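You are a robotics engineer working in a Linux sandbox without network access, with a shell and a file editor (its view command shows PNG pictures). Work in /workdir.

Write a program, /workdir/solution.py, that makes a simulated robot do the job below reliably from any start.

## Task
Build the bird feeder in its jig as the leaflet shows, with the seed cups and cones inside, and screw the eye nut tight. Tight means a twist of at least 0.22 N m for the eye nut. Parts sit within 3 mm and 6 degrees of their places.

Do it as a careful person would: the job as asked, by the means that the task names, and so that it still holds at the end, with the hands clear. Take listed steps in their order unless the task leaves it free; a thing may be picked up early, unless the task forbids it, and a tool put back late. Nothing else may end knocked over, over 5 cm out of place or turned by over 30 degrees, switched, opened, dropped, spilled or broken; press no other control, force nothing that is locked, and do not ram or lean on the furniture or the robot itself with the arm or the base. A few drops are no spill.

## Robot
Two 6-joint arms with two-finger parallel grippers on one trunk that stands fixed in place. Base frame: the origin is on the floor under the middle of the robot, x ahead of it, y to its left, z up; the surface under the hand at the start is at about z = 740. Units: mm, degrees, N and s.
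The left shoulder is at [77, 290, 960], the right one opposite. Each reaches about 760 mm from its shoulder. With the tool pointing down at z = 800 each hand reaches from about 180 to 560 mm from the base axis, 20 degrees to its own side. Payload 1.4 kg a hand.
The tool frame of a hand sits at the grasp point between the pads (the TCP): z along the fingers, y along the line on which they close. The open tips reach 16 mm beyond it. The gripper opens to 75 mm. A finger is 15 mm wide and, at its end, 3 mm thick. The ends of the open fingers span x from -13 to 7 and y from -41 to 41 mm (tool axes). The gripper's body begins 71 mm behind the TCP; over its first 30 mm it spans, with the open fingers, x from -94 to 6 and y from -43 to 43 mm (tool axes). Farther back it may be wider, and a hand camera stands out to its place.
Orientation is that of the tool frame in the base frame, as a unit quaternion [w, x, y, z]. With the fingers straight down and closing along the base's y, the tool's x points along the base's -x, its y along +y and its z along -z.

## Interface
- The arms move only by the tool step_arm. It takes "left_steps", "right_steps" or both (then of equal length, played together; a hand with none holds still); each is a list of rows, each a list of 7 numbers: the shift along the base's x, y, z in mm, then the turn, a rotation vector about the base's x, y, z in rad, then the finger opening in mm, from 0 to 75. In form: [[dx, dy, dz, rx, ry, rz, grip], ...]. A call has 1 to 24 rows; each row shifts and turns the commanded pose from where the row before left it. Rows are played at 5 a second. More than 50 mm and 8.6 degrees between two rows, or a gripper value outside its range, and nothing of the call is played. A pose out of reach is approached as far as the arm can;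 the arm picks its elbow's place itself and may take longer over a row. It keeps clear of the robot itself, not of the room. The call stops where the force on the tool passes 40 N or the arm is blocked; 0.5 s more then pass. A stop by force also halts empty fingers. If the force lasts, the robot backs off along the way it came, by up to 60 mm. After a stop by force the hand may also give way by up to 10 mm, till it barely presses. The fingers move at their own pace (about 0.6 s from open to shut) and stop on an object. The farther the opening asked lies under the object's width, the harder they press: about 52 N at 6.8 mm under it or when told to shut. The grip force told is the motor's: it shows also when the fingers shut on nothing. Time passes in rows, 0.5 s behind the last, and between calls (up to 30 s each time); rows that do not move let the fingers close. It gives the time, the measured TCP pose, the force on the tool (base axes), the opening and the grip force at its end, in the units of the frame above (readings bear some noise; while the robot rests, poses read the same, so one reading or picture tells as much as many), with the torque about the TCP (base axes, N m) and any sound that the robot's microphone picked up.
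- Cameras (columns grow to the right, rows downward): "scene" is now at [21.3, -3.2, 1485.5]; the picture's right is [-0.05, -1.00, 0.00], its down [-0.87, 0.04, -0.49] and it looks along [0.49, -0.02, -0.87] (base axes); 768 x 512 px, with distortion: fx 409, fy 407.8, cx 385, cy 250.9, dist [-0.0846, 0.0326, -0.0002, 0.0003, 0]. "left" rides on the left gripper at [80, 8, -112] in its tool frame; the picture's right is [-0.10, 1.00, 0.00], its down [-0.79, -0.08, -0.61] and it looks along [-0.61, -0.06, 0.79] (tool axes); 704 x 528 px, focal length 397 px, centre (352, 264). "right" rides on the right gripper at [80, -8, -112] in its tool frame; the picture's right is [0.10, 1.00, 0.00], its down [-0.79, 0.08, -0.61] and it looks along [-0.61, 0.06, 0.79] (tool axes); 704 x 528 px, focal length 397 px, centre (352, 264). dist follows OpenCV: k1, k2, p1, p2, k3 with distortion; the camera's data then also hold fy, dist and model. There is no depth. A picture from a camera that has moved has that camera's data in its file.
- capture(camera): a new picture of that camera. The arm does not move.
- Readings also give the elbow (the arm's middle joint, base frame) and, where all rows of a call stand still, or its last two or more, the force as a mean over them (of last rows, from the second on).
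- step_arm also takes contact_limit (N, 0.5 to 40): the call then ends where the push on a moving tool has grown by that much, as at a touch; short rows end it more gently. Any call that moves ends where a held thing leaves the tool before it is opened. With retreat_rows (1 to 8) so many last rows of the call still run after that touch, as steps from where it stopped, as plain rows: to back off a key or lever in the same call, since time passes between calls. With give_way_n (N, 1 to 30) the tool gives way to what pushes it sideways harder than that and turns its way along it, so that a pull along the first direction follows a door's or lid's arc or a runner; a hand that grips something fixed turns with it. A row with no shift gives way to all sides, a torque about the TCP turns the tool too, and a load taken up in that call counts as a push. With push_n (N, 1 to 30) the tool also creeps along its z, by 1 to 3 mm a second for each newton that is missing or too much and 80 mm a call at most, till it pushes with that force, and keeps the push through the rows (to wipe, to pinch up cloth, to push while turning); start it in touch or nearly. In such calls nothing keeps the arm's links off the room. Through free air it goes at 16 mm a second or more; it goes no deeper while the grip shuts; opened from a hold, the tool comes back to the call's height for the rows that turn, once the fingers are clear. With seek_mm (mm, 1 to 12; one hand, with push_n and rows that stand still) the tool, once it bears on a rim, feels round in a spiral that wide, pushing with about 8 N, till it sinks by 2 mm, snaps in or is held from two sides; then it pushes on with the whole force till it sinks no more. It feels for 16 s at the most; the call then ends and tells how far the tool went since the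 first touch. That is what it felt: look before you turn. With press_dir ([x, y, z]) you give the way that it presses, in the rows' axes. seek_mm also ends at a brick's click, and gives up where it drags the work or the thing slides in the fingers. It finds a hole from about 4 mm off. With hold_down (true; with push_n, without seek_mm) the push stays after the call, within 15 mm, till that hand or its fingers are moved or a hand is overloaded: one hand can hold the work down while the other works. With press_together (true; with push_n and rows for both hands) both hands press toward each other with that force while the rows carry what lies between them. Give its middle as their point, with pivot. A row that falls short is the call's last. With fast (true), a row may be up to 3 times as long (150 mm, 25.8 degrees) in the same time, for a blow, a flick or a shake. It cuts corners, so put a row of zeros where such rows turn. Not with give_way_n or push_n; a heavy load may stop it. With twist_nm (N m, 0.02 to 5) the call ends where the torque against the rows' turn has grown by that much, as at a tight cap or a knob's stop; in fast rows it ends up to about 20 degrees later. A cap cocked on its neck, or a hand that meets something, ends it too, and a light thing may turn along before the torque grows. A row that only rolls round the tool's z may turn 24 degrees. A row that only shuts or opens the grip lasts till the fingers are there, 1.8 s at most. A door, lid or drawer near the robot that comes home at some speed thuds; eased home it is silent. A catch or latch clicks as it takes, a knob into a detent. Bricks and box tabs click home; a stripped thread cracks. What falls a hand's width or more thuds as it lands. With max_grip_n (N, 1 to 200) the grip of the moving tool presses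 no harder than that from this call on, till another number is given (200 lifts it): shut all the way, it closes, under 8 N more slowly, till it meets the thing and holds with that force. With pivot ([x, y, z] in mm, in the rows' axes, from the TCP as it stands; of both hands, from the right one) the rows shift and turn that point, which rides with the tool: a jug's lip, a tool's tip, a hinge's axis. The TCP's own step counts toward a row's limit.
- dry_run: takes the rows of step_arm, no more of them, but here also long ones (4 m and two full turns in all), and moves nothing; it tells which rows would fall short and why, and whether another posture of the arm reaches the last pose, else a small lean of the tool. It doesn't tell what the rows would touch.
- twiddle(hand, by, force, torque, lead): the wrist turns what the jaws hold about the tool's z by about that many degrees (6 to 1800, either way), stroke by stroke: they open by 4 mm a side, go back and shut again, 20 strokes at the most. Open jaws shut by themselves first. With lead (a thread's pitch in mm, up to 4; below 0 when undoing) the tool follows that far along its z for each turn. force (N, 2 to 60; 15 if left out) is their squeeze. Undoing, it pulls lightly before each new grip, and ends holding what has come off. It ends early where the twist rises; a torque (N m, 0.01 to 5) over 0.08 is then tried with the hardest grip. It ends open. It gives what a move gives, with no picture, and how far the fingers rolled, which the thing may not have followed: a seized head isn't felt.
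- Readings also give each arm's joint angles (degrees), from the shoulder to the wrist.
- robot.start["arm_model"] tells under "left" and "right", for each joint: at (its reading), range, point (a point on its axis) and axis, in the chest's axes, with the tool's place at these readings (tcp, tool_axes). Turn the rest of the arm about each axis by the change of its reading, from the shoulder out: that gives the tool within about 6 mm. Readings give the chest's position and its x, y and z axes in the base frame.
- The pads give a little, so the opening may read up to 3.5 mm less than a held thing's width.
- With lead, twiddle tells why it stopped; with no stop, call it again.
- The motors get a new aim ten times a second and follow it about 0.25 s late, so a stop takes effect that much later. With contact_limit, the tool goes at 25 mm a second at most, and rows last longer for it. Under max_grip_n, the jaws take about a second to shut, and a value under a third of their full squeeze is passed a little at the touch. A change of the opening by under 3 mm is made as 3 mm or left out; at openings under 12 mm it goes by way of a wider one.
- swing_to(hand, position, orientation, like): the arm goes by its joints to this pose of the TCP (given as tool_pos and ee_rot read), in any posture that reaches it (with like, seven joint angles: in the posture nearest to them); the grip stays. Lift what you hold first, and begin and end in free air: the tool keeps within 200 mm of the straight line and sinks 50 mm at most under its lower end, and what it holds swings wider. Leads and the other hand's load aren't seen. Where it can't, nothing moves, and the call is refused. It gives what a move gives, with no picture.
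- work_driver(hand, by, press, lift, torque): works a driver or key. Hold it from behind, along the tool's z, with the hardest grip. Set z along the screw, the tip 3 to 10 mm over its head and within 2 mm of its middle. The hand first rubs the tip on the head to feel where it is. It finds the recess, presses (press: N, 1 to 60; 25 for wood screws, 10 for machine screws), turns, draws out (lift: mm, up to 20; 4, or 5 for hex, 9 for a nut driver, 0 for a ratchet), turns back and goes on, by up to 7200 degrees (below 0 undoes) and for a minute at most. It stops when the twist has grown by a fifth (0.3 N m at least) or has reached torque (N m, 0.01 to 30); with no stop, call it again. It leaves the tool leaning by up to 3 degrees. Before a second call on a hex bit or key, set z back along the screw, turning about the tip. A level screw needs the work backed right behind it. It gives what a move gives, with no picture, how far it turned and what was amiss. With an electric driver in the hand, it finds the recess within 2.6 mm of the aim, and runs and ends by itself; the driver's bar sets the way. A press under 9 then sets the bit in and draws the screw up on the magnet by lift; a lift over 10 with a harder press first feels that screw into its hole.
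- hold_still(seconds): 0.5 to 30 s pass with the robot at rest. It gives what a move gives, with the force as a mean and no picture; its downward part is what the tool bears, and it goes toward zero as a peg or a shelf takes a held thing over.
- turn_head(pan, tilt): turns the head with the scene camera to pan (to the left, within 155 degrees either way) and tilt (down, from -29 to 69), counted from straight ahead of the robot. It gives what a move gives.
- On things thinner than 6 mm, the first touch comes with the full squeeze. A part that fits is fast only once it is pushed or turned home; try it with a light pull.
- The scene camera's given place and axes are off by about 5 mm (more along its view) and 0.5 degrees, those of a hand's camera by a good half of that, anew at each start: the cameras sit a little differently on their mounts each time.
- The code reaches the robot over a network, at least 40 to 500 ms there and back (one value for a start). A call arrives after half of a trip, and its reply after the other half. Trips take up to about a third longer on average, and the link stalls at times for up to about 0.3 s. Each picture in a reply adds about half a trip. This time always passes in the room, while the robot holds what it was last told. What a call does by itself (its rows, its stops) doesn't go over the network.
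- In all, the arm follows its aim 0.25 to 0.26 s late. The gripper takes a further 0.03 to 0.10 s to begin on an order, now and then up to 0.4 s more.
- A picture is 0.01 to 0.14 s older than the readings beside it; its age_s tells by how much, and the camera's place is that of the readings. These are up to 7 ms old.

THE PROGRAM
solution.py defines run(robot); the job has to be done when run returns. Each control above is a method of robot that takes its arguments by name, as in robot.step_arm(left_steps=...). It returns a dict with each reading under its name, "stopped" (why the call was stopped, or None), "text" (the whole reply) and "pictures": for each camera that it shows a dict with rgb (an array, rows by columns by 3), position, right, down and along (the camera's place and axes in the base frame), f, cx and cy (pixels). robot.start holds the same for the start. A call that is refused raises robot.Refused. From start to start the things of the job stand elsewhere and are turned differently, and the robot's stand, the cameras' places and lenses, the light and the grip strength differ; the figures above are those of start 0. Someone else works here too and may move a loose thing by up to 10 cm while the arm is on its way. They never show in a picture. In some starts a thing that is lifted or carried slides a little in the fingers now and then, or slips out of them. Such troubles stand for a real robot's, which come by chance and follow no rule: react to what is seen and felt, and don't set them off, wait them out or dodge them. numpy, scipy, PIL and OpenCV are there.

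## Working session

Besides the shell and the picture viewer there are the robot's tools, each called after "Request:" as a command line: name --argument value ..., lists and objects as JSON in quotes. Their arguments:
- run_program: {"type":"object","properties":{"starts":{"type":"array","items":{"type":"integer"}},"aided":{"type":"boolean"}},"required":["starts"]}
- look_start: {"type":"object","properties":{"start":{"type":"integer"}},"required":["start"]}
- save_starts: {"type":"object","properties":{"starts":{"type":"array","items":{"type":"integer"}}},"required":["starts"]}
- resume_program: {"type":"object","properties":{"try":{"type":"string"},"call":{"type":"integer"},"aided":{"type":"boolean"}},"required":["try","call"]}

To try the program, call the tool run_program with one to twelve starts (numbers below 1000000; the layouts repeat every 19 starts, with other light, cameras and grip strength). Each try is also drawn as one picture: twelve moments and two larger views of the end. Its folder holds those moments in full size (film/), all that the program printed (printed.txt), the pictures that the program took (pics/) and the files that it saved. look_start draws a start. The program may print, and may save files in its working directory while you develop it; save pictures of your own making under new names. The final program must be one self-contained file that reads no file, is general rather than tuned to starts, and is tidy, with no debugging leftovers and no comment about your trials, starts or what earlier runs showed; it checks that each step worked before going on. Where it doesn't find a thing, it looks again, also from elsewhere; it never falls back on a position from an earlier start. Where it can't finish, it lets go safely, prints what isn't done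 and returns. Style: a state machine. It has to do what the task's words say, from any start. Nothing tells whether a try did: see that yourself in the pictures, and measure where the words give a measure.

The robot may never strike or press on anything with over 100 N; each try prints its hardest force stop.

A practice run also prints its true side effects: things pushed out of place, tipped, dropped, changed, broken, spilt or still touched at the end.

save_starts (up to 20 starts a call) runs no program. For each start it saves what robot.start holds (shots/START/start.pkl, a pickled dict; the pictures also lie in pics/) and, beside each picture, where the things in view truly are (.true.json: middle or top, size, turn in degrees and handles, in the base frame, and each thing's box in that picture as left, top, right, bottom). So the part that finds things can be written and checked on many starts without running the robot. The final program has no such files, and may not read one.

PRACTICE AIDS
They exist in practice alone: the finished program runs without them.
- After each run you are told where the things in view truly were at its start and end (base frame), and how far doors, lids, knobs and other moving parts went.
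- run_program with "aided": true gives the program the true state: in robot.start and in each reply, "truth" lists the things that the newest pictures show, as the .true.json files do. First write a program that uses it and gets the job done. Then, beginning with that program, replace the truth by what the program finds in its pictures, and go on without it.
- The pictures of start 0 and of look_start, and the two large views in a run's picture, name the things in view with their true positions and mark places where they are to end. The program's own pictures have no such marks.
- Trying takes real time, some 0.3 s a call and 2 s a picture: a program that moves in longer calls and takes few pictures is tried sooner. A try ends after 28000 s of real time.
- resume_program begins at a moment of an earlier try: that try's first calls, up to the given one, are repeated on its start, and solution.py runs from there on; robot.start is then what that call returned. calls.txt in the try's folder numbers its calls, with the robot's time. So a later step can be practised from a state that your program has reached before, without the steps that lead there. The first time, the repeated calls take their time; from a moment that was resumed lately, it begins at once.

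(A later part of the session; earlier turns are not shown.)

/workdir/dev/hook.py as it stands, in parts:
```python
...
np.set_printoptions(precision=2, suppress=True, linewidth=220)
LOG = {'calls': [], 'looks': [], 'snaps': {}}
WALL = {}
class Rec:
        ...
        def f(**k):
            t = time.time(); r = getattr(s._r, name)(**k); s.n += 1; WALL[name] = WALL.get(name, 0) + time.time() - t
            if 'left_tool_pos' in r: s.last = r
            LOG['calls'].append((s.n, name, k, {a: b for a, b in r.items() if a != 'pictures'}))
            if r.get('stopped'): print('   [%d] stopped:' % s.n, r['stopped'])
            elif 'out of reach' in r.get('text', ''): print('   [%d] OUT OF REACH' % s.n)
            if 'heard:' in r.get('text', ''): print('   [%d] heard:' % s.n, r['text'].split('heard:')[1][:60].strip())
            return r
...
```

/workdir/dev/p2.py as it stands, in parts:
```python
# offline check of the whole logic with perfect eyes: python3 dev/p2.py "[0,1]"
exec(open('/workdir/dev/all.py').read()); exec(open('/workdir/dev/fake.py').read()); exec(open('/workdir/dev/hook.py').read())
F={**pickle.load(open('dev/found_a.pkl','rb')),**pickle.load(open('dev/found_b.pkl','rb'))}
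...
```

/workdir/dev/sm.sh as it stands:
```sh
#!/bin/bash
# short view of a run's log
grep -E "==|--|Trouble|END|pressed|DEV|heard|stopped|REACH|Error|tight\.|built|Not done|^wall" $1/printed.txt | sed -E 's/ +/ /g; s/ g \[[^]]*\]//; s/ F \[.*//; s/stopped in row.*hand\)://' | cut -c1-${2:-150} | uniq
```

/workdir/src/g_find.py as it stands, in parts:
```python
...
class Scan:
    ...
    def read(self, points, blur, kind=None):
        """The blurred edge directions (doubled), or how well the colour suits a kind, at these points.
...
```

```bash
cd /workdir; cat src/d_kit.py; cat dev/t45.py; cat dev/t43.py; cat dev/p6.py
```

```text
# ---------------------------------------------------------------- the kit; its origin is the middle of the base's top

TABLE_HEIGHT = 740.0
MAT_TOP, TABLE_TOP, ROD_TOP, ROOF_PITCH = -30.0, -38.0, 146.7, 22.0
LEAD_IN, THREAD_PITCH, NUT_HOME, EYE = 4.3, 1.0, 136.3, 28.7
CUP_HEIGHT = 36.0
SIGNS = (-1, 1)


def roof(x):
    return 107.0 - abs(x) * np.tan(np.radians(ROOF_PITCH))


def on_roof(x):
    return shift(x, 0, roof(x)) @ turn(Y, np.sign(x) * ROOF_PITCH)


def mirrored(*outline):
    return [(sign * x, z) for sign in SIGNS for x, z in outline]


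BASE = Shape(
    (box(both(70.1), both(95.1), (-20, 0)),
     *[box(both(20.2), (s * 71.8, s * 84.2), (-18, 0)) for s in SIGNS],
     *[rod(15.3, (-15, 0), shift(s * 32), 32) for s in SIGNS],
     *[box((s * 45, s * 70.1), (t * 39.8, t * 50.2), (-15.1, -4.7)) for s in SIGNS for t in SIGNS]),
    rod(2.9, (0, ROD_TOP)), *[rod(2.9, (0, 15.7), shift(0, s * 45)) for s in SIGNS])
JIG_AND_RACKS = Shape(
    box(both(78.2), both(103.1), (MAT_TOP, -20)),
    *[(box((s * 50.2, s * 78.2), (t * 75.1, t * 103.1), (-20, -12)),
       box((s * 50.2, s * 70.1), (t * 75.1, t * 95.1), (-20, -12))) for s in SIGNS for t in SIGNS],
    box((-35.3, 115.3), (-215.8, -134.2), (MAT_TOP, -14)),
    *[box((x - 5, x + 5), (122, 400), (MAT_TOP, -22)) for x in (-15, 95)],
    *[box((x - 3.9, x + 3.9), (125, 284.6), (MAT_TOP, -22)) for x in (-145.5, -110.5)],
    *[box((x - 8, x + 8), (-375, -235), (MAT_TOP, -20)) for x in (0, 80)],
    *[box((x - 8, x + 8), (y + t * 3.5, y + t * 9.7), (-20, -11)) for x in (0, 80) for y in (-255, -305) for t in SIGNS],
    *[rod(2.5, (MAT_TOP, -16), shift(-115, y)) for y in (-160.3, -230.3)])
MAT = Shape(box((-190, 149.7), both(409.7), (TABLE_TOP, MAT_TOP)), spacing=4)
TABLE = Shape(box((-220, 500), both(900), (TABLE_TOP - 100, TABLE_TOP)))
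LEAFLET = Shape(box((165, 400), (-330, 330), (TABLE_TOP, 40)), box((200, 400), (-330, 330), (40, 130)),
                box((240, 400), (-330, 330), (130, 260)))

TURNED = [turn(Z, angle) for angle in (0, 180)]
ROUND = [turn(Z, angle) for angle in range(0, 360, 15)]


def pinches(points, width, cost=0.0, axes=np.eye(4), depths=(0, 6, 10)):
    """Places where the pads can take a part, closing along y of the given axes."""
    return [(shift(*point) @ axes, width, cost + 0.02 * abs(point[0]), depths) for point in points]


@dataclass(eq=False)
class Kind:
    """One kind of part: its shape, the turns that leave it alike, how it can be held and how it can lie.

    The blur is the factor by which a fit of its edges is less certain than their number suggests.
    """
    name: str
    shape: Shape
    twins: list
    pinches: list
    rests: list
    tones: tuple
    squeeze: float = 200
    blur: float = 20

    @property
    def long(self):
        return self.shape.radius > 50

    @property
    def round(self):
        return len(self.twins) >= len(ROUND)

    @cached_property
    def template(self):
        """A few points on the edges (place, direction, face normals, whether round), and a few inside."""
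        place, tangent, _, first, second, smooth, length, _ = self.shape.outline
        chosen = RNG.choice(len(place), 130, p=length / length.sum())
        direction = np.where(smooth[:, None], unit(first + second), tangent)
        inner = RNG.uniform(self.shape.corners.min(0), self.shape.corners.max(0), (600, 3))
        inner = inner[self.shape.distance(inner) < -1.5][:24]
        return *[column[chosen].astype(np.float32) for column in (place, direction, first, second)], smooth[chosen], inner

    @cached_property
    def grasps(self):
        """Poses of the tool in the part's frame, with the width held and how poor the hold is."""
        found = []
        for pinch, width, cost, depths in self.pinches:
            for depth, lean, flip in itertools.product(depths, range(0, 360, 10), TURNED):
                pose = pinch @ turn(Y, lean) @ flip @ shift(2.5 - 0.2 * depth, 0, -depth)
                if gripper(width + 2).distance(apply(inverse(pose), self.shape.skin)).min() > 0:
                    found.append((pose, width, cost + 0.1 * depth))
        return [np.array(column) for column in zip(*found)]


# Tones: red over green and green over blue (as logarithms, less those of the mat), and how busy the texture is,
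# each as a mean and a spread.
WOOD = (((0.37, 0.44, 0.05), (0.06, 0.06, 0.1)),)
RED = (((0.97, 0.2, 0.03), (0.15, 0.1, 0.1)),)
GREEN = (((-0.37, 0.35, 0.03), (0.1, 0.08, 0.1)),)
SEEDS = (((0.28, 0.5, 0.11), (0.06, 0.08, 0.05)),)
PAPER = (((0.13, 0.19, 0.03), (0.06, 0.08, 0.04)), ((0.21, 0.41, 0.035), (0.04, 0.06, 0.02)),
         ((0.2, 0.45, 0.1), (0.07, 0.08, 0.05)))
STEEL = (((0.08, 0.1, 0.15), (0.1, 0.12, 0.08)), ((0.19, 0.24, 0.07), (0.05, 0.06, 0.06)))
TONES = (WOOD, RED, GREEN, SEEDS, PAPER, STEEL)
BACKGROUND = (((0.26, 0.39, 0.01), (0.035, 0.04, 0.02)), ((0, 0, 0.01), (0.04, 0.05, 0.02)))

ACROSS = turn(X, 90)
PERCH = Kind("perch", Shape(Convex([(s * x, y, z) for s in SIGNS for x, half in ((31.5, 5), (33, 3.5))
                                    for y in both(half) for z in both(half)])),
             [turn(X, angle) @ end for angle in range(0, 360, 90) for end in TURNED],
             pinches([(x, 0, 0) for x in (5, 12, 18, 24)], 10, depths=(6, 10, 14))
             + pinches([(x, 0, 0) for x in (1, 8)], 10, 0.3, turn(Y, 5), (10, 15)), [np.eye(4)], WOOD, 30)
CUP = Kind("seed cup", Shape(rod(15.1, (0, CUP_HEIGHT), sides=24), spacing=1), ROUND,
           pinches([(0, 0, z) for z in (22, 28)], 30, depths=(3, 8)), [np.eye(4), turn(Y, 90)], PAPER, 25)
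CONE = Kind("cone", Shape(lathe([(12.4, 0), (17.3, 7), (19.1, 17), (18.3, 29), (15.3, 41), (10.5, 50), (4, 54.3)]), spacing=1), ROUND,
            pinches([(0, 0, 20)], 37, depths=(2, 6)), [np.eye(4), turn(Y, 100)], SEEDS, 25, 400)
GABLE = Kind("gable", Shape(
    (box(both(72), both(6), (0, 24.4)), *[box((s * 58.5, s * 65.7), both(6), (11.6, 24.4)) for s in SIGNS]),
    box(both(20), both(6), (-16, 0)),
    *[slab(mirrored(*pair), 6) for pair in (((58.5, 24.4), (39.9, 29.2)), ((39.9, 29.2), (32, 43.3)),
                                            ((32, 43.3), (35.9, 59.4)))],
    (slab(mirrored((35.9, 59.4), (56, 73.7), (56, roof(56)), (7.7, roof(7.7))), 6), box(both(7.7), both(6), (85.2, 104))),
    *[rod(2.9, (0, 9.1), on_roof(s * x)) for s in SIGNS for x in (19.4, 50)]), TURNED,
    pinches([(0, 0, 72), (0, 0, 55), (24, 0, 80), (42, 0, 78), (20, 0, 45), (45, 0, 13)], 12, depths=(0, 6))
    + pinches([(0, 0, -8)], 40, 2, turn(Z, 90), (6, 10)), [ACROSS], WOOD)
RAIL = Kind("side rail", Shape((box(both(94), both(3), both(13)),
                                *[box((s * 71.2, s * 85), both(3), (-13, -5.2)) for s in SIGNS])), TURNED,
            pinches([(x, 0, 4) for x in (0, 15, 28, 42, 56)], 6) + pinches([(x, 0, 0) for x in (0, 50)], 26, 2, ACROSS, (10, 13)),
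            [ACROSS, np.eye(4), turn(X, 180)], RED)
BEAM = Kind("ridge beam", Shape((box(both(94), both(7), both(12)), box(both(3.5), both(3.5), both(12)),
                                 *[box((s * 71.3, s * 84.8), both(7), (-12, -6.4)) for s in SIGNS])), TURNED,
            pinches([(x, 0, 3) for x in (0, 16, 30, 44, 58)], 14) + pinches([(x, 0, 0) for x in (0, 25, 50)], 24, 2, ACROSS, (6, 10)),
            [np.eye(4), ACROSS, turn(X, 180)], WOOD)
SLAT = Kind("roof slat", Shape((box(both(100), both(16), both(3.5)), *[rod(3.5, both(3.5), shift(s * 78)) for s in SIGNS])),
            [end @ face for end in TURNED for face in (np.eye(4), turn(X, 180))],
            pinches([(x, 0, 0) for x in (0, 20, 38, 55)], 32, depths=(8, 11, 13, 14.3)), [np.eye(4)], GREEN)
BOARD = Kind("ridge board", Shape((Convex([(x, y, z) for x in both(100) for y, z in mirrored((15, 0), (15, 12), (12, 15))]),
                                   Convex([(x, y, z) for x in both(100) for y, z in mirrored((15, 0), (0, 6))]),
                                   box(both(3.6), both(3.6), (0, 15)))), TURNED,
             pinches([(x, 0, 6) for x in (0, 18, 36, 54, 72)], 30, depths=(7, 10, 12))
             + pinches([(x, 0, 7.5) for x in (0, 25, 50)], 30, 1, depths=(14,)), [np.eye(4), turn(X, 180), ACROSS], RED)
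BEAD = Kind("spacer", Shape((rod(11.1, both(5.1), sides=24), rod(3.4, both(5.1))), spacing=1),
            [spin @ face for spin in ROUND for face in (np.eye(4), turn(X, 180))],
            pinches([(0, 0, 0)], 22, depths=(8, 11, 13)), [np.eye(4), ACROSS], WOOD)
NUT = Kind("eye nut", Shape((rod(10.5, (0, 14.2), sides=24), rod(3.6, (0, 8))), *hoop(12.5, 3.4, EYE), spacing=1), TURNED,
           pinches([(0, 0, 38)], 7, depths=(2,)) + pinches([(0, 0, EYE)], 32, 1, turn(Z, 90), (8, 12))
           + [pinch for angle in range(0, 180, 30) for pinch in pinches([(0, 0, 7)], 21, 0, turn(Z, angle), (8, 11))],
           [np.eye(4), turn(X, 104.5)], STEEL)

RACKED = ([(PERCH, shift(-127.7, 142 + 42 * k, -17), 0) for k in range(4)]
          + [(SLAT, shift(40, 142 + 60 * k, -18.5), 0) for k in range(4)]
          + [(GABLE, shift(40, y, -14), 16) for y in (-150, -200)]
          + [(RAIL, shift(40, y, -7), 9) for y in (-255, -305)])
LOOSE = (CUP, CUP, CONE, CONE, BEAM, BOARD, BEAD, NUT)
PRESSABLE = (PERCH, RAIL, BEAM, SLAT, BOARD)


@dataclass(eq=False)
class Seat:
    """A part's place in the feeder, and the way it goes in.

    The gates are the distances short of home at which something has to enter; the nose is the point that enters first,
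    or the middle of two that lie the reach to either side. It may be let go at one of the stops, rolled by one of the rolls.
    """
    kind: Kind
    pose: np.ndarray
    way: np.ndarray
    gates: tuple
    nose: tuple
    reach: float = 0.0
    stops: tuple = (0,)
    rolls: tuple = (0,)
    spins: tuple = (0,)

    @property
    def travel(self):
        return self.gates[0]


ALONG = turn(Z, 90)
LEAFLET_STEPS = (
    [Seat(PERCH, shift(s * 81, t * 45, -10), -s * X, (22,), (-s * 33, 0, 0), stops=(0, 5, 9)) for s in (1, -1) for t in SIGNS],
    [Seat(CUP, shift(s * 32, 0, -15), -Z, (15,), (0, 0, 0), stops=(0, 7)) for s in (1, -1)],
    [Seat(CONE, shift(0, s * 45), -Z, (15.7,), (0, 0, 0)) for s in SIGNS],
    [Seat(GABLE, shift(0, s * 78, 0.8), -Z, (15.2,), (0, 0, -16), 20) for s in (1, -1)],
    [Seat(RAIL, shift(s * 62.1, 0, 17.2) @ ALONG, -Z, (12.6, 7.8), (0, 0, -5.2), 78, (0, 4)) for s in (1, -1)],
    [Seat(BEAM, shift(0, 0, 92.5) @ ALONG, -Z, (66.2, 24.3, 5.6), (0, 0, -12), 78, (0, 15))],
    [Seat(SLAT, shift(z=1) @ on_roof(x) @ shift(z=3.5) @ ALONG, -on_roof(x)[:3, 2], (9.1,), (0, 0, -3.5), 78, (0, 3, 4.6, 6),
          np.sign(x) * np.array((0, 6, 11))) for x in (-50, 50, 19.4, -19.4)],
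    [Seat(BOARD, shift(0, 0, 110.1) @ ALONG, -Z, (30.6,), (0, 0, 6), stops=(0, 8))],
    [Seat(BEAD, shift(0, 0, 130.7), -Z, (21.1,), (0, 0, -5.1), stops=(0, 6, 12))],
    [Seat(NUT, shift(0, 0, ROD_TOP - LEAD_IN), -Z, (LEAD_IN,), (0, 0, 0), spins=range(0, 180, 15))])
exec(open('/workdir/dev/all.py').read())
L=run_log(sys.argv[1]); a,b=map(int,sys.argv[2:4])
for n,name,k,r in L['calls']:
    if a<=n<=b:
        h=[x for x in k if x.endswith('_steps')]
        if h:
            hand=h[0][:-6]; print(n,name,hand,len(k[h[0]]),'t%.0f'%r['time_s'],np.round(r[hand+'_tool_pos']),'w',r[hand+'_grip_width'],'F',r[hand+'_wrist_force'],{x:y for x,y in k.items() if x!=h[0]},r['stopped'], r['text'].split('heard:')[1][:40] if 'heard:' in r['text'] else '')
        else: print(n,name,k)
# zooms on given calls: dir half scale cols n...
exec(open('/workdir/dev/all.py').read())
KINDS = {k.name: k for k in (PERCH, CUP, CONE, GABLE, RAIL, BEAM, SLAT, BOARD, BEAD, NUT)}
L=run_log(sys.argv[1]); half,s,cols=map(int,sys.argv[2:5]); ns=list(map(int,sys.argv[5:])); ims=[]
for k in L['looks']:
    for n,cam,pose in k['views']:
        if n in ns:
            v=View(load(L['pic'][n])); v.pose=pose
            parts=[(Body(KINDS[name].shape,p),f) for name,p,f in k['parts']]
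            bodies=[Body(BASE,k['kit']),Body(JIG_AND_RACKS,k['kit'])]+[p for p,_ in parts]+[Body(gripper(round(x[2]),False),x[1],traced=False) for x in k['arms'].values()]
            f=[p for p,f in parts if f]
            if half and f: c=v.project(apply(f[0].pose,f[0].shape.centre)).astype(int).clip(half,v.size-half); crop=(c[0]-half,c[1]-half,c[0]+half,c[1]+half)
            else: crop=None
            ims.append(overlay(v,bodies,s,crop,pitch=float(os.environ.get('PITCH',3)),label='%d %s'%(n,cam)))
stack(ims,n=cols)
# offline from a snapshot
__name__='x'; exec(open('/workdir/dev/p2.py').read())
def from_snap(d,n):
    L=pickle.load(open(d+'/log.pkl','rb')); r=Fake(1); b=Builder(r); restore(b.world,L['snaps'][n])
    for a in b.drive.arms: r.T[a.hand]=tool_pose(a.hand,a.aim); r.w[a.hand]=a.width; a.q=a.aim
    b.part=next((p for p in b.world.parts if p.holder),None); b.seat=(b.open_seats()+[None])[0]
    if b.part: r.min_width[b.part.holder.hand]=b.part.holder.width
    return b
def why(spot,arm,index,n=6):
    b=spot.bound(arm)[index]; grasp,width=spot.grasps[0][index],spot.grasps[1][index]; room=spot.room
    for c in np.argsort(b)[:n]:
        if b[c]==np.inf: break
        part=spot.poses[c]; pose=part@grasp; q=arm.joints(pose); travel=max(spot.travel-spot.stops[c],0)+4
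        centres=arm.balls_at(q); d=np.min([room.tree.query(centres)[0]]+[s.distance(apply(p,centres)) for s,p in room.solids],axis=0)-BALL_RADII
        print('  bound %.1f stop %s z'%(b[c],spot.stops[c]),pose[:3,2],'q',q.round(),'clear %.1f'%room.clearance(arm,pose,width+2*spot.gaps[-1]),'balls %.1f'%d[2:].min(),d[2:].argmin()+2,'travel',[round(float(room.clearance(arm,moved(pose,-spot.way*s),width)),1) for s in np.linspace(0,travel,3)],bool(spot.try_hold(arm,grasp,width,c)))
```

```bash
cd /workdir; python3 - <<'E'
exec(open('dev/ed.py').read())
s=open('dev/hook.py').read()
s=s.replace("LOG = {'calls'","""import builtins
def print(*a, loud=None):
    text = ' '.join(map(str, a))
    with open('notes.txt', 'a') as f: f.write(text + '\\n')
    if loud or text.startswith(('Not done', 'The bird', 'Traceback', 'wall')): builtins.print(text[:300] if not text.startswith('Trace') else text)
LOG = {'calls'""",1)
open('dev/hook.py','w').write(s)
s=open('dev/sm.sh').read()
s=s.replace('$1/printed.txt','$(ls $1/notes.txt $1/printed.txt 2>/dev/null | head -1)')
open('dev/sm.sh','w').write(s)
E
cat dev/ed.py dev/p2.py dev/all.py; ls runs/026_start127; dev/sm.sh runs/026_start127 200; dev/sm.sh runs/026_start129 200
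```

```text
def sub(f,a,b):
    f='/workdir/'+f; s=open(f).read(); assert s.count(a)==1,(f,a,s.count(a)); open(f,'w').write(s.replace(a,b))
def cut(f,a,b,new):
    f='/workdir/'+f; s=open(f).read(); assert s.count(a)==1,(f,a,s.count(a)); i=s.index(a); j=s.index(b,i) if b else len(s); open(f,'w').write(s[:i]+new+s[j:])
# offline check of the whole logic with perfect eyes: python3 dev/p2.py "[0,1]"
exec(open('/workdir/dev/all.py').read()); exec(open('/workdir/dev/fake.py').read()); exec(open('/workdir/dev/hook.py').read())
F={**pickle.load(open('dev/found_a.pkl','rb')),**pickle.load(open('dev/found_b.pkl','rb'))}
def flook(self,arms,part=None,hoped=()):
    self.refresh()
    if part: part.cov=spread(.1,.1)
    return True
World.sort_ends=lambda *a:True
World.look=flook; Fitting.tell=lambda *a:None
_note=note
def note(*a):
    if a[0] not in ('shut','nut','turned'): _note(*a)
_grasp=Hands.grasp
def fgrasp(self,part,hold):
    self.drive.robot.min_width[hold.arm.hand]=hold.width-1
    ok=_grasp(self,part,hold)
    if ok: part.grip(hold.arm,nudged(np.eye(4),RNG.normal(0,(1.3,.2,.9,.003,.02,.003)))@part.in_hand)
    return ok
Hands.grasp=fgrasp
_let=Hands.let_go
def flet(self,part,hold):
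    self.drive.robot.min_width[hold.arm.hand]=0; return _let(self,part,hold)
Hands.let_go=flet
_seated=Fitting.seated; _rd=Screwing.run_down; EMPTY=-1
Screwing.run_down=lambda s:(_rd(s),setattr(s.nut,"pose",s.nut.pose@shift(z=-4)),s.height()>NUT_HOME+1)[2]; Screwing.tighten=lambda s:True
def fseated(self):
    self.part.pose=min((self.world.kit@self.seat.pose@t for t in self.part.kind.twins),key=lambda p:gap(p,self.part.pose)[1]); return _seated(self)
Fitting.seated=fseated; World.shows=lambda *a:True
Builder.survey=lambda self:self.choose
def setup(n):
    r=Fake(n%19); b=Builder(r); w=b.world; rng=np.random.default_rng(n); w.set_kit(shift(*JS[n%19]+rng.normal(0,4,2)*(n>18),778)); w.missing=[]
    for a in b.drive.arms:
        if n>18: a.state[:6]=rng.normal(0,(.6,.6,.7,2.2,1.8,1.8)); a.state[18:20]=rng.normal(0,6,2)
    for name,p in F[n%19+19]:
        k=KINDS[name]; w.parts.append(Part(k.shape,w.kit@p,spread(1,1),False,k))
    for a in b.drive.arms: b.hands.park(a); b.drive.set_grip(a,AJAR)
    return b
if __name__=='__main__':
  for n in eval(sys.argv[1]):
    t=time.time(); b=setup(n); print('=====',n,JS[n%19],flush=True); b.run(b.choose); print('open',len(b.open_seats()),'calls',b.robot.n,'sim %.0f'%b.robot.t,'cpu %.0f'%(time.time()-t),flush=True)
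import glob as _g
for _f in sorted(_g.glob('/workdir/src/*.py')): exec(compile(open(_f).read(),_f,'exec'))
exec(open('/workdir/dev/viz.py').read())
JS={0:(445,-75),2:(445,-75),1:(495,-25),3:(445,-25),9:(445,-25),11:(445,-25),16:(445,-25),4:(495,-125),8:(495,-125),14:(495,-125),5:(395,75),6:(445,75),18:(445,75),7:(395,-25),10:(395,25),17:(395,25),12:(445,-125),13:(495,25),15:(495,-75)}
calls.txt
film
film.png
log.pkl
pics
printed.txt
solution.py
 == take seed cup [-20 471 -38] for 4 call 24 cost 8.8 left z [ 0.4 -0.4 -0.9] [ 0. -0.5 -0.9] stop 0 sl 3 2s
 -- fit seed cup [-21 469 -6] for 4 call 35 cost 5.5 left z [ 0.4 -0.3 -0.9] [-0.1 -0.5 -0.9] stop 0 sl 19 0s
 END [-0.3 0.5 -0. ] tilt [-0.7 -0.7 0. ]
 == take seed cup [-130 476 -37] for 5 call 54 cost 3.3 left z [ 0.1 -0.1 -1. ] [ 0.1 0.1 -1. ] stop 0 sl 22 3s
 -- fit seed cup [-132 476 -7] for 5 call 66 cost 3.0 left z [ 0.1 -0.1 -1. ] [ 0.1 0.1 -1. ] stop 0 sl 21 0s
 END [-0.2 -0.4 0. ] tilt [0.1 0.2 0. ]
 == take cone [-147 -132 -31] for 6 call 82 cost 4.6 left z [ 0.3 0.1 -0.9] [ 0.3 0.2 -0.9] stop 0 sl 9 1s
 -- fit cone [-146 -132 1] for 6 call 93 cost 2.7 left z [ 0.3 0.1 -0.9] [ 0.3 0.2 -0.9] stop 0 sl 9 0s
 END [ 0.1 0.1 -0. ] tilt [ 0.3 -0.1 -0. ]
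 == take cone [-185 -64 -32] for 7 call 110 cost 3.4 left z [ 0.2 0.3 -0.9] [-0.1 -0.3 -0.9] stop 0 sl 21 1s
 -- fit cone [-184 -64 1] for 7 call 123 cost 1.4 left z [ 0.2 0.3 -0.9] [-0. -0.3 -1. ] stop 0 sl 21 0s
 END [ 0.2 -0.5 -0.2] tilt [-0.1 -0.2 0. ]
 == take eye nut [-137 -426 -21] for 19 call 143 cost 13.8 right z [ 0.5 0.3 -0.8] [ 0.9 -0.5 -0.2] stop 0 sl 1 1s
Trouble: no way was found to take the eye nut.
Not done: put in the eye nut; tighten the eye nut.
wall 592 {'step_arm': 445, 'capture': 79} cpu 50 MB 232
 == take seed cup [-126 456 -23] for 4 call 26 cost 14.3 left z [-0. 0.5 -0.8] [ 0.4 -0.7 -0.5] stop 0 sl 22 RELAY 12s
 -- set_down seed cup [-124 455 9] for 4 call 36 cost 8.3 left z [ 0. 0.5 -0.9] [ 0.2 -0.8 -0.5] stop 0 sl 40 RELAY 8s
 == take seed cup [-157 -38 -29] for 4 call 48 cost 4.6 right z [ 0.1 -0.1 -1. ] [-0. 0.2 -1. ] stop 0 sl 19 2s
 -- fit seed cup [-158 -31 2] for 4 call 58 cost 4.4 right z [ 0.1 -0.2 -1. ] [-0.1 0.2 -1. ] stop 0 sl 19 0s
 -- set_down seed cup [ 38 -23 162] for 4 call 63 cost 1.3 right z [ 0.3 0.3 -0.9] [ 0.1 0.1 -1. ] stop 0 sl 40 9s
 == take seed cup [ 28 485 -37] for 4 call 74 cost 8.1 left z [ 0. 0. -1.] [-0. -0. -1.] stop 0 sl 35 RELAY 13s
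 -- set_down seed cup [ 26 486 -7] for 4 call 87 cost 8.0 left z [ 0. 0. -1.] [ 0. -0. -1.] stop 0 sl 42 RELAY 8s
 == take seed cup [-176 92 -30] for 4 call 98 cost 4.5 right z [ 0.1 -0.1 -1. ] [-0. 0.2 -1. ] stop 0 sl 19 2s
 -- fit seed cup [-175 93 2] for 4 call 108 cost 4.8 right z [ 0.1 -0.1 -1. ] [-0. 0.2 -1. ] stop 0 sl 18 0s
 END [-0. -0.8 -0.3] tilt [ 1. -0.3 -0. ]
 == take cone [-149 -237 -31] for 5 call 131 cost 2.0 right z [ 0. -0. -1.] [ 0. 0. -1.] stop 0 sl 47 BLOCKER 19s
 -- set_down cone [-147 -236 1] for 5 call 143 cost 2.5 right z [ 0.1 0. -1. ] [ 0. -0. -1.] stop 0 sl 47 BLOCKER 1s
 == take seed cup [-161 -343 12] for 5 call 154 cost 17.0 right z [-0.2 -0.5 -0.8] [ 0.4 -0.7 -0.6] stop 0 sl 7 RELAY 15s
 == take seed cup [-155 -341 11] for 5 call 156 cost 18.3 right z [-0. -0.6 -0.8] [ 0.4 0.7 -0.6] stop 0 sl 34 RELAY 16s
 -- set_down seed cup [-153 -340 40] for 5 call 165 cost 15.4 right z [-0.1 -0.6 -0.8] [ 0.4 0.7 -0.6] stop 0 sl 36 RELAY 13s
 == take seed cup [-165 361 -15] for 5 call 178 cost 7.2 left z [-0.2 -0.4 -0.9] [ 0.6 -0.6 -0.5] stop 0 sl 49 1s
 -- fit seed cup [-163 361 15] for 5 call 189 cost 4.6 left z [-0.2 -0.4 -0.9] [ 0.8 -0.2 -0.5] stop 0 sl 51 0s
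 END [-0. -0.4 0.3] tilt [-0.2 -0.3 -0. ]
 == take cone [109 83 -31] for 6 call 212 cost 7.1 right z [ 0.6 0. -0.8] [ 0.5 0.5 -0.8] stop 0 sl 28 RELAY 4s
 -- fit cone [120 83 4] for 6 call 226 cost 8.3 right z [ 0.6 0.2 -0.8] [ 0.2 0.6 -0.8] stop 0 sl 49 0s
 [255] stopped:  the force on the tool passed its limit at 40 N (the readings are from after the stop); the commanded pose is now the measured one
Trouble:  the force on the tool passed its limit at 40 N (the readings are from after the stop); the commanded pose is now the measured one.
 -- set_down cone [ 2 -52 49] for 6 call 257 cost 9.0 right z [ 0.2 0.6 -0.8] [ 0.3 0.4 -0.9] stop 0 sl 31 RELAY 3s
 == take cone [-161 -122 -30] for 6 call 268 cost 4.0 right z [ 0.1 -0.1 -1. ] [ 0.1 -0.2 -1. ] stop 0 sl 29 1s
 -- fit cone [-161 -122 0] for 6 call 281 cost 1.9 right z [ 0.1 -0.1 -1. ] [ 0.1 -0.1 -1. ] stop 0 sl 28 0s
 END [-0. -0. 0.2] tilt [-0.1 -0.2 0. ]
 == take cone [-165 -332 -30] for 7 call 302 cost 2.4 right z [-0.1 -0.1 -1. ] [ 0.1 -0.1 -1. ] stop 0 sl 21 0s
 -- fit cone [-163 -335 2] for 7 call 314 cost 1.6 right z [-0.1 -0.1 -1. ] [ 0.1 -0.1 -1. ] stop 0 sl 21 0s
 END [-0.3 -0.2 0.1] tilt [-0.2 0.3 0. ]
 == take eye nut [ -24 -453 -26] for 19 call 329 cost 8.5 right z [ 0.2 -0.4 -0.9] [ 0.7 -0.7 -0.3] stop 0 sl 6 1s
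 == take eye nut [ -25 -455 -26] for 19 call 337 cost 9.5 right z [ 0.2 -0.5 -0.8] [ 0.7 -0.7 -0.3] stop 0 sl 6 0s
Trouble: the eye nut is not seen where it should be.
 -- fit eye nut [ -8 -467 2] for 19 call 350 cost 5.2 right z [ 0.3 -0.5 -0.8] [ 0.7 -0.7 -0.3] stop 0 sl 6 0s
 -- fit eye nut [ 8 2 176] for 19 call 353 cost 3.9 right z [ 0.6 -0.7 -0.4] [-0.1 0.9 -0.4] stop 0 sl 11 0s
 END [-0.2 0.3 -0. ] tilt [-0.3 -0.2 0. ]
 -- <lambda> eye nut [ 0 0 142] for 19 call 379 cost 3.9 right z [ 0.6 -0.7 -0.4] [-0.1 0.9 -0.4] stop 0 sl 10 0s
Not done: tighten the eye nut.
wall 1540 {'step_arm': 1180, 'capture': 152} cpu 176 MB 255
```

```bash
cd /workdir; awk '/fit cone \[120/,/set_down cone \[  2/' runs/026_start129/printed.txt | head -70; python3 dev/t45.py runs/026_start129 226 257; cat runs/026_start129/printed.txt | sed -n 1,60p | cut -c1-400
```

```text
   -- fit cone [120  83   4] for 6 call 226 cost 8.3 right g [ 4.5  2.5 24. ] z [ 0.6  0.2 -0.8] [ 0.2  0.6 -0.8] stop 0 sl 49  0s
      look r#230 d2.1/0.3 l#231 d1.0/0.2 | [ 0.4 -3.   0.8  3.4  0.  -0.2] s0.48
      look r#233 d0.7/0.2 l#234 d0.7/0.0 | [-0.2 -3.   1.5  1.8 -1.8 -0.1] s0.51
   hover [  2.1   1.6 -22.4] tilt [-1.3  0.7 -0.6] F [-3.8 -4.7  3.9]
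   down  [  0.4   6.  -19.3] tilt [-2.8  0.1 -0.8] F [ -6.3 -11.2  13.3]
      look r#238 d1.0/0.5 l#239 d2.0/0.1 | [ 1.3 -1.6  3.2  3.3 -1.4 -0.1] s0.46
   hover [  0.9  11.2 -29. ] tilt [-3.8  0.  -1.7] F [ -7.5 -10.7  16.8]
   rub   [  1.2  12.9 -25.8] tilt [-4.5  0.1 -1.9] F [-11.5 -16.4  26.1]
   down  [  1.6  13.2 -23.5] tilt [-4.7  0.4 -2.3] F [-11.9 -15.4  24.6]
      look r#245 d4.1/0.6 l#246 d1.0/0.2 | [ 1.5 -2.   2.9  0.3 -0.2 -0.2] s0.51
   hover [  0.9  12.5 -27.1] tilt [-3.7  0.1 -1.6] F [-12.  -13.7  25.1]
   rub   [  1.9  11.7 -22.5] tilt [-3.6  0.1 -1.2] F [ -8.8 -15.8  26.7]
   down  [  2.6   9.7 -20.2] tilt [-3.4  0.6 -1.4] F [-12.6 -17.1  26.5]
      look r#252 d3.9/0.5 l#253 d1.5/0.2 | [ 2.1 -2.4  3.5  0.4 -0.4 -0.2] s0.45
   hover [  1.6  11.5 -24.8] tilt [-3.4  0.5 -1.3] F [ -8.5 -15.4  27. ]
   [255] stopped: stopped in row 7 (right hand): the force on the tool passed its limit at 40 N (the readings are from after the stop); the commanded pose is now the measured one
Trouble: stopped in row 7 (right hand): the force on the tool passed its limit at 40 N (the readings are from after the stop); the commanded pose is now the measured one.
   -- set_down cone [  2 -52  49] for 6 call 257 cost 9.0 right g [-2.3 -1.3 19.9] z [ 0.2  0.6 -0.8] [ 0.3  0.4 -0.9] stop 0 sl 31 RELAY 3s
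226 capture {'camera': 'right'}
227 step_arm right 24 t603 [ 408. -157. 1060.] w 34.6 F [1.8, 0.5, 1.0] {} None 
228 step_arm right 11 t606 [ 496. -120.  856.] w 34.6 F [-2.4, -0.5, 0.9] {} None 
229 step_arm left 22 t611 [484. -30. 861.] w 14.0 F [-1.9, 0.9, 0.6] {} None 
230 capture {'camera': 'right'}
231 capture {'camera': 'left'}
232 step_arm right 8 t615 [ 493. -118.  823.] w 34.6 F [-0.6, 0.0, 0.6] {'contact_limit': 15} None 
233 capture {'camera': 'right'}
234 capture {'camera': 'left'}
235 step_arm right 13 t619 [ 493. -113.  823.] w 34.6 F [-3.8, -4.7, 3.9] {} None 
236 step_arm right 18 t624 [ 494. -109.  820.] w 34.6 F [-6.3, -11.2, 13.3] {} None 
237 step_arm right 13 t627 [ 494. -112.  822.] w 34.6 F [-1.8, -6.4, 9.5] {} None 
238 capture {'camera': 'right'}
239 capture {'camera': 'left'}
240 step_arm right 14 t632 [ 494. -102.  827.] w 34.8 F [-7.5, -10.7, 16.8] {} None 
241 step_arm right 24 t637 [ 493. -102.  824.] w 34.8 F [-10.8, -14.8, 23.1] {} None 
242 step_arm right 20 t642 [ 493. -100.  824.] w 34.8 F [-11.5, -16.4, 26.1] {} None 
243 step_arm right 13 t645 [ 493. -101.  822.] w 34.8 F [-11.9, -15.4, 24.6] {} None 
244 step_arm right 13 t649 [ 493. -104.  826.] w 34.6 F [-6.4, -11.6, 19.8] {} None 
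245 capture {'camera': 'right'}
246 capture {'camera': 'left'}
247 step_arm right 15 t654 [ 494. -101.  825.] w 34.6 F [-12.0, -13.7, 25.1] {} None 
248 step_arm right 24 t659 [ 493. -100.  821.] w 34.6 F [-8.8, -16.0, 27.3] {} None 
249 step_arm right 20 t664 [ 493. -103.  820.] w 34.6 F [-8.8, -15.8, 26.7] {} None 
250 step_arm right 13 t667 [ 492. -105.  818.] w 34.8 F [-12.6, -17.1, 26.5] {} None 
251 step_arm right 13 t670 [ 493. -105.  824.] w 34.6 F [-8.5, -15.1, 22.9] {} None 
252 capture {'camera': 'right'}
253 capture {'camera': 'left'}
254 step_arm right 15 t675 [ 493. -101.  821.] w 34.8 F [-8.5, -15.4, 27.0] {} None 
255 step_arm right 18 t677 [ 494. -101.  826.] w 34.6 F [-4.3, -8.0, 10.0] {} stopped in row 7 (right hand): the force on the tool passed its limit at 40 N (the readings are from after the stop); the commanded pose is now the measured one 
256 step_arm left 1 t678 [484. -31. 861.] w 14.0 F [0.1, -0.4, 0.7] {} None 
257 step_arm right 9 t681 [ 497. -123.  846.] w 34.4 F [0.6, 0.2, -1.3] {} None 
      look l#18 d9.9/0.8
      look l#20 d1.8/0.4
      look r#22 d7.9/1.5
      look r#24 d2.0/0.3
      look l#26 d0.8/0.3
   survey [('cone', 5.4, 109, 83, -31, 2), ('board', 4.3, 43, 386, -25, 11), ('d cup', 3.9, 28, 485, -37, 2), (' beam', 3.8, 40, -358, -8, 1), ('e nut', 3.8, -24, -453, -26, 98), ('cone', 2.8, -149, -237, -31, 1), ('pacer', 2.4, -92, -423, -28, 89), ('d cup', 4.0, -126, 456, -23, 93)] missing [] 10s
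   == take seed cup [-126  456  -23] for 4 call 26 cost 14.3 left g [ 7.4  0.  31.2] z [-0.   0.5 -0.8] [ 0.4 -0.7 -0.5] stop 0 sl 22 RELAY 12s
      look l#27 d0.8/0.2 | [-0.1 -0.5  0.   0.9  0.  -0.1] s0.74
      look l#30 d3.1/0.7 | [ 0.6 -0.2 -0.2  1.   0.  -1.5] s0.67
      look l#32 d0.4/0.3 | [ 0.5  0.   0.1  0.  -0.  -0.5] s0.69
   shut [ 0.4  0.  -0.2  0.1 -0.2  0.1] 29.0 30 [ 0.1 -0.1 -0.1]
      look l#36 d0.8/0.1 | [ 0.6  0.4  0.2  0.  -0.   0.3] s0.79
   -- set_down seed cup [-124  455    9] for 4 call 36 cost 8.3 left g [-7.4  0.  31.4] z [ 0.   0.5 -0.9] [ 0.2 -0.8 -0.5] stop 0 sl 40 RELAY 8s
      look l#39 d2.5/0.3 | [-0.1  1.8 -0.7 -0.1 -0.1 -0.1] s0.70
      look l#41 d0.7/0.2 | [-0.1 -0.4 -0.1 -0.4 -0.1  0. ] s0.75
      look l#47 d1.1/0.0 | [ 2.8 -8.3  1.2  1.6  0.6 -0.8] s0.76
   == take seed cup [-157  -38  -29] for 4 call 48 cost 4.6 right g [ 0.5  0.  36. ] z [ 0.1 -0.1 -1. ] [-0.   0.2 -1. ] stop 0 sl 19  2s
      look r#52 d3.5/1.3 | [-2.4  7.1  0.4 -0.   0.2  0.3] s0.88
      look r#54 d0.9/0.4 | [-0.1  0.1  0.5  0.1  0.3  0.6] s0.84
   shut [-1.1  0.1 -0.3  0.1 -0.1 -0.3] 29.0 30 [-0.6 -0.5  0.9]
      look r#58 d1.5/0.2 | [ 1.2 -0.2  1.2  0.   0.3  0.2] s0.84
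   -- fit seed cup [-158  -31    2] for 4 call 58 cost 4.4 right g [ 0.6  0.3 35. ] z [ 0.1 -0.2 -1. ] [-0.1  0.2 -1. ] stop 0 sl 19  0s
      look r#62 d1.7/0.5 l#63 d1.6/0.4 | [-0.6 -0.9  1.8 -0.2  0.4  0.1] s0.74
   -- set_down seed cup [ 38 -23 162] for 4 call 63 cost 1.3 right g [ 0.2 -0.   2.3] z [ 0.3  0.3 -0.9] [ 0.1  0.1 -1. ] stop 0 sl 40  9s
      look r#65 d2.2/0.2 | [-1.2  1.6  0.2 -0.1 -0.3 -0.2] s0.84
      look r#67 d0.6/0.2 | [-0.6  0.2 -0.7 -0.1  0.2 -0. ] s0.85
      look r#73 d0.3/0.1 | [ 5.   4.5  3.5 -4.2  8.6 -0.7] s0.69
   == take seed cup [ 28 485 -37] for 4 call 74 cost 8.1 left g [-1.9  0.  31. ] z [ 0.  0. -1.] [-0. -0. -1.] stop 0 sl 35 RELAY 13s
      look l#76 d0.8/0.3 | [ 0.4 -0.2  0.3 -0.  -0.4  0.1] s0.84
      look l#80 d0.7/0.1 | [-1.1  0.3  0.3  0.6  0.   0.1] s0.87
      look l#82 d0.8/0.1 | [ 0.  -0.5  0.3  0.4  0.   0.1] s0.85
   shut [-0.1  1.2  0.2 -0.1  0.  -0. ] 29.2 30 [ 0.2  0.1 -0.2]
      look l#87 d0.2/0.1 | [-0.7  1.9  1.   0.7 -0.1  0.1] s0.89
   -- set_down seed cup [ 26 486  -7] for 4 call 87 cost 8.0 left g [ 3.3  1.5 30.8] z [ 0.  0. -1.] [ 0. -0. -1.] stop 0 sl 42 RELAY 8s
      look l#89 d0.3/0.3 | [ 0.8 -0.   0.3 -0.3 -0.2 -0.1] s0.87
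      look l#91 d0.9/0.2 | [ 0.2  0.4 -1.7 -1.2  1.9  0.1] s0.75
      look l#97 d1.0/0.2 | [-1.3  1.9  0.1  0.1 -0.6  0. ] s0.86
   == take seed cup [-176   92  -30] for 4 call 98 cost 4.5 right g [ 0.5  0.  36. ] z [ 0.1 -0.1 -1. ] [-0.   0.2 -1. ] stop 0 sl 19  2s
      look r#102 d1.4/0.5 | [-0.7 -0.3  0.9  0.   1.   0. ] s0.89
      look r#104 d1.0/0.1 | [-0.2 -0.1 -0.  -0.   0.2  0. ] s0.88
   shut [-0.7 -0.1 -0.5  0.1  0.1  0.1] 29.0 30 [-0.3  3.1  3.8]
      look r#108 d1.1/0.2 | [ 0.5  0.7 -0.7 -0.1 -0.   0.1] s0.88
   -- fit seed cup [-175   93    2] for 4 call 108 cost 4.8 right g [-0.8  1.  36.3] z [ 0.1 -0.1 -1. ] [-0.   0.2 -1. ] stop 0 sl 18  0s
      look r#112 d1.7/0.2 l#113 d0.7/0.2 | [1.  0.6 0.3 0.1 0.3 0.1] s0.87
      look r#116 d4.0/0.7 l#117 d0.6/0.1 | [-2.6 -1.1 -3.  -0.4  0.2 -0.1] s0.77
   hover [ -0.9   0.9 -16.9] tilt [ 0.2  0.  -0. ] F [-2.6 -1.2  0.1]
   down  [-0.1 -0.1 -8.3] tilt [0.4 0.1 0. ] F [-0.9 -1.  -1.3]
      look r#120 d1.3/0.1 l#121 d0.9/0.1 | [ 0.6 -0.1 -1.5 -0.1  0.2  0. ] s0.78
   seen  [-0.7 -0.3 -6.9] tilt [ 0.5  0.3 -0. ] F [-0.9 -1.  -1.3]
   push 0 [ 0.3  0.7 -1.4] tilt [ 0.1  0.3 -0. ] F [-4.3 -1.8 -0.2]
   push 0 [ 0.4  1.4 -1. ] tilt [-0.2  0.4 -0.1] F [ 0.  -0.1  0.3]
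   home  [ 0.4 -0.7  0.6] tilt [0.5 0.5 0. ] F [-3.8 -0.2  0.4]
      look r#129 d0.4/0.1 l#130 d0.6/0.1 | [ 0.5 -0.9 -1.1 -1.  -0.8  0. ] s0.85
   END   [-0.  -0.8 -0.3] tilt [ 1.  -0.3 -0. ] F [3.3 1.9 0.1]
Put in: seed cup.
   == take cone [-149 -237  -31] for 5 call 131 cost 2.0 right g [-1.3  0.  26. ] z [ 0. -0. -1.] [ 0.  0. -1.] stop 0 sl 47 BLOCKER 19s
      look r#133 d1.1/0.1 | [-0.2 -0.9  0.   0.1 -0.   0. ] s0.59
      look r#136 d0.2/0.1 | [-0.1 -0.2  0.   0.1 -0.   0.1] s0.57
      look r#138 d0.8/0.2 | [ 0.6  0.4 -0.8  1.7 -4.6  0. ] s0.50
   shut [-0.1 -0.1  0.5  0.1 -0.1  0. ] 34.6 37 [ 0.  -0.1  0.4]
```

```bash
cd /workdir; python3 dev/t43.py runs/026_start129 90 3 4 226 230 231 233 234 238 239 253
```

```text
(no output)
```

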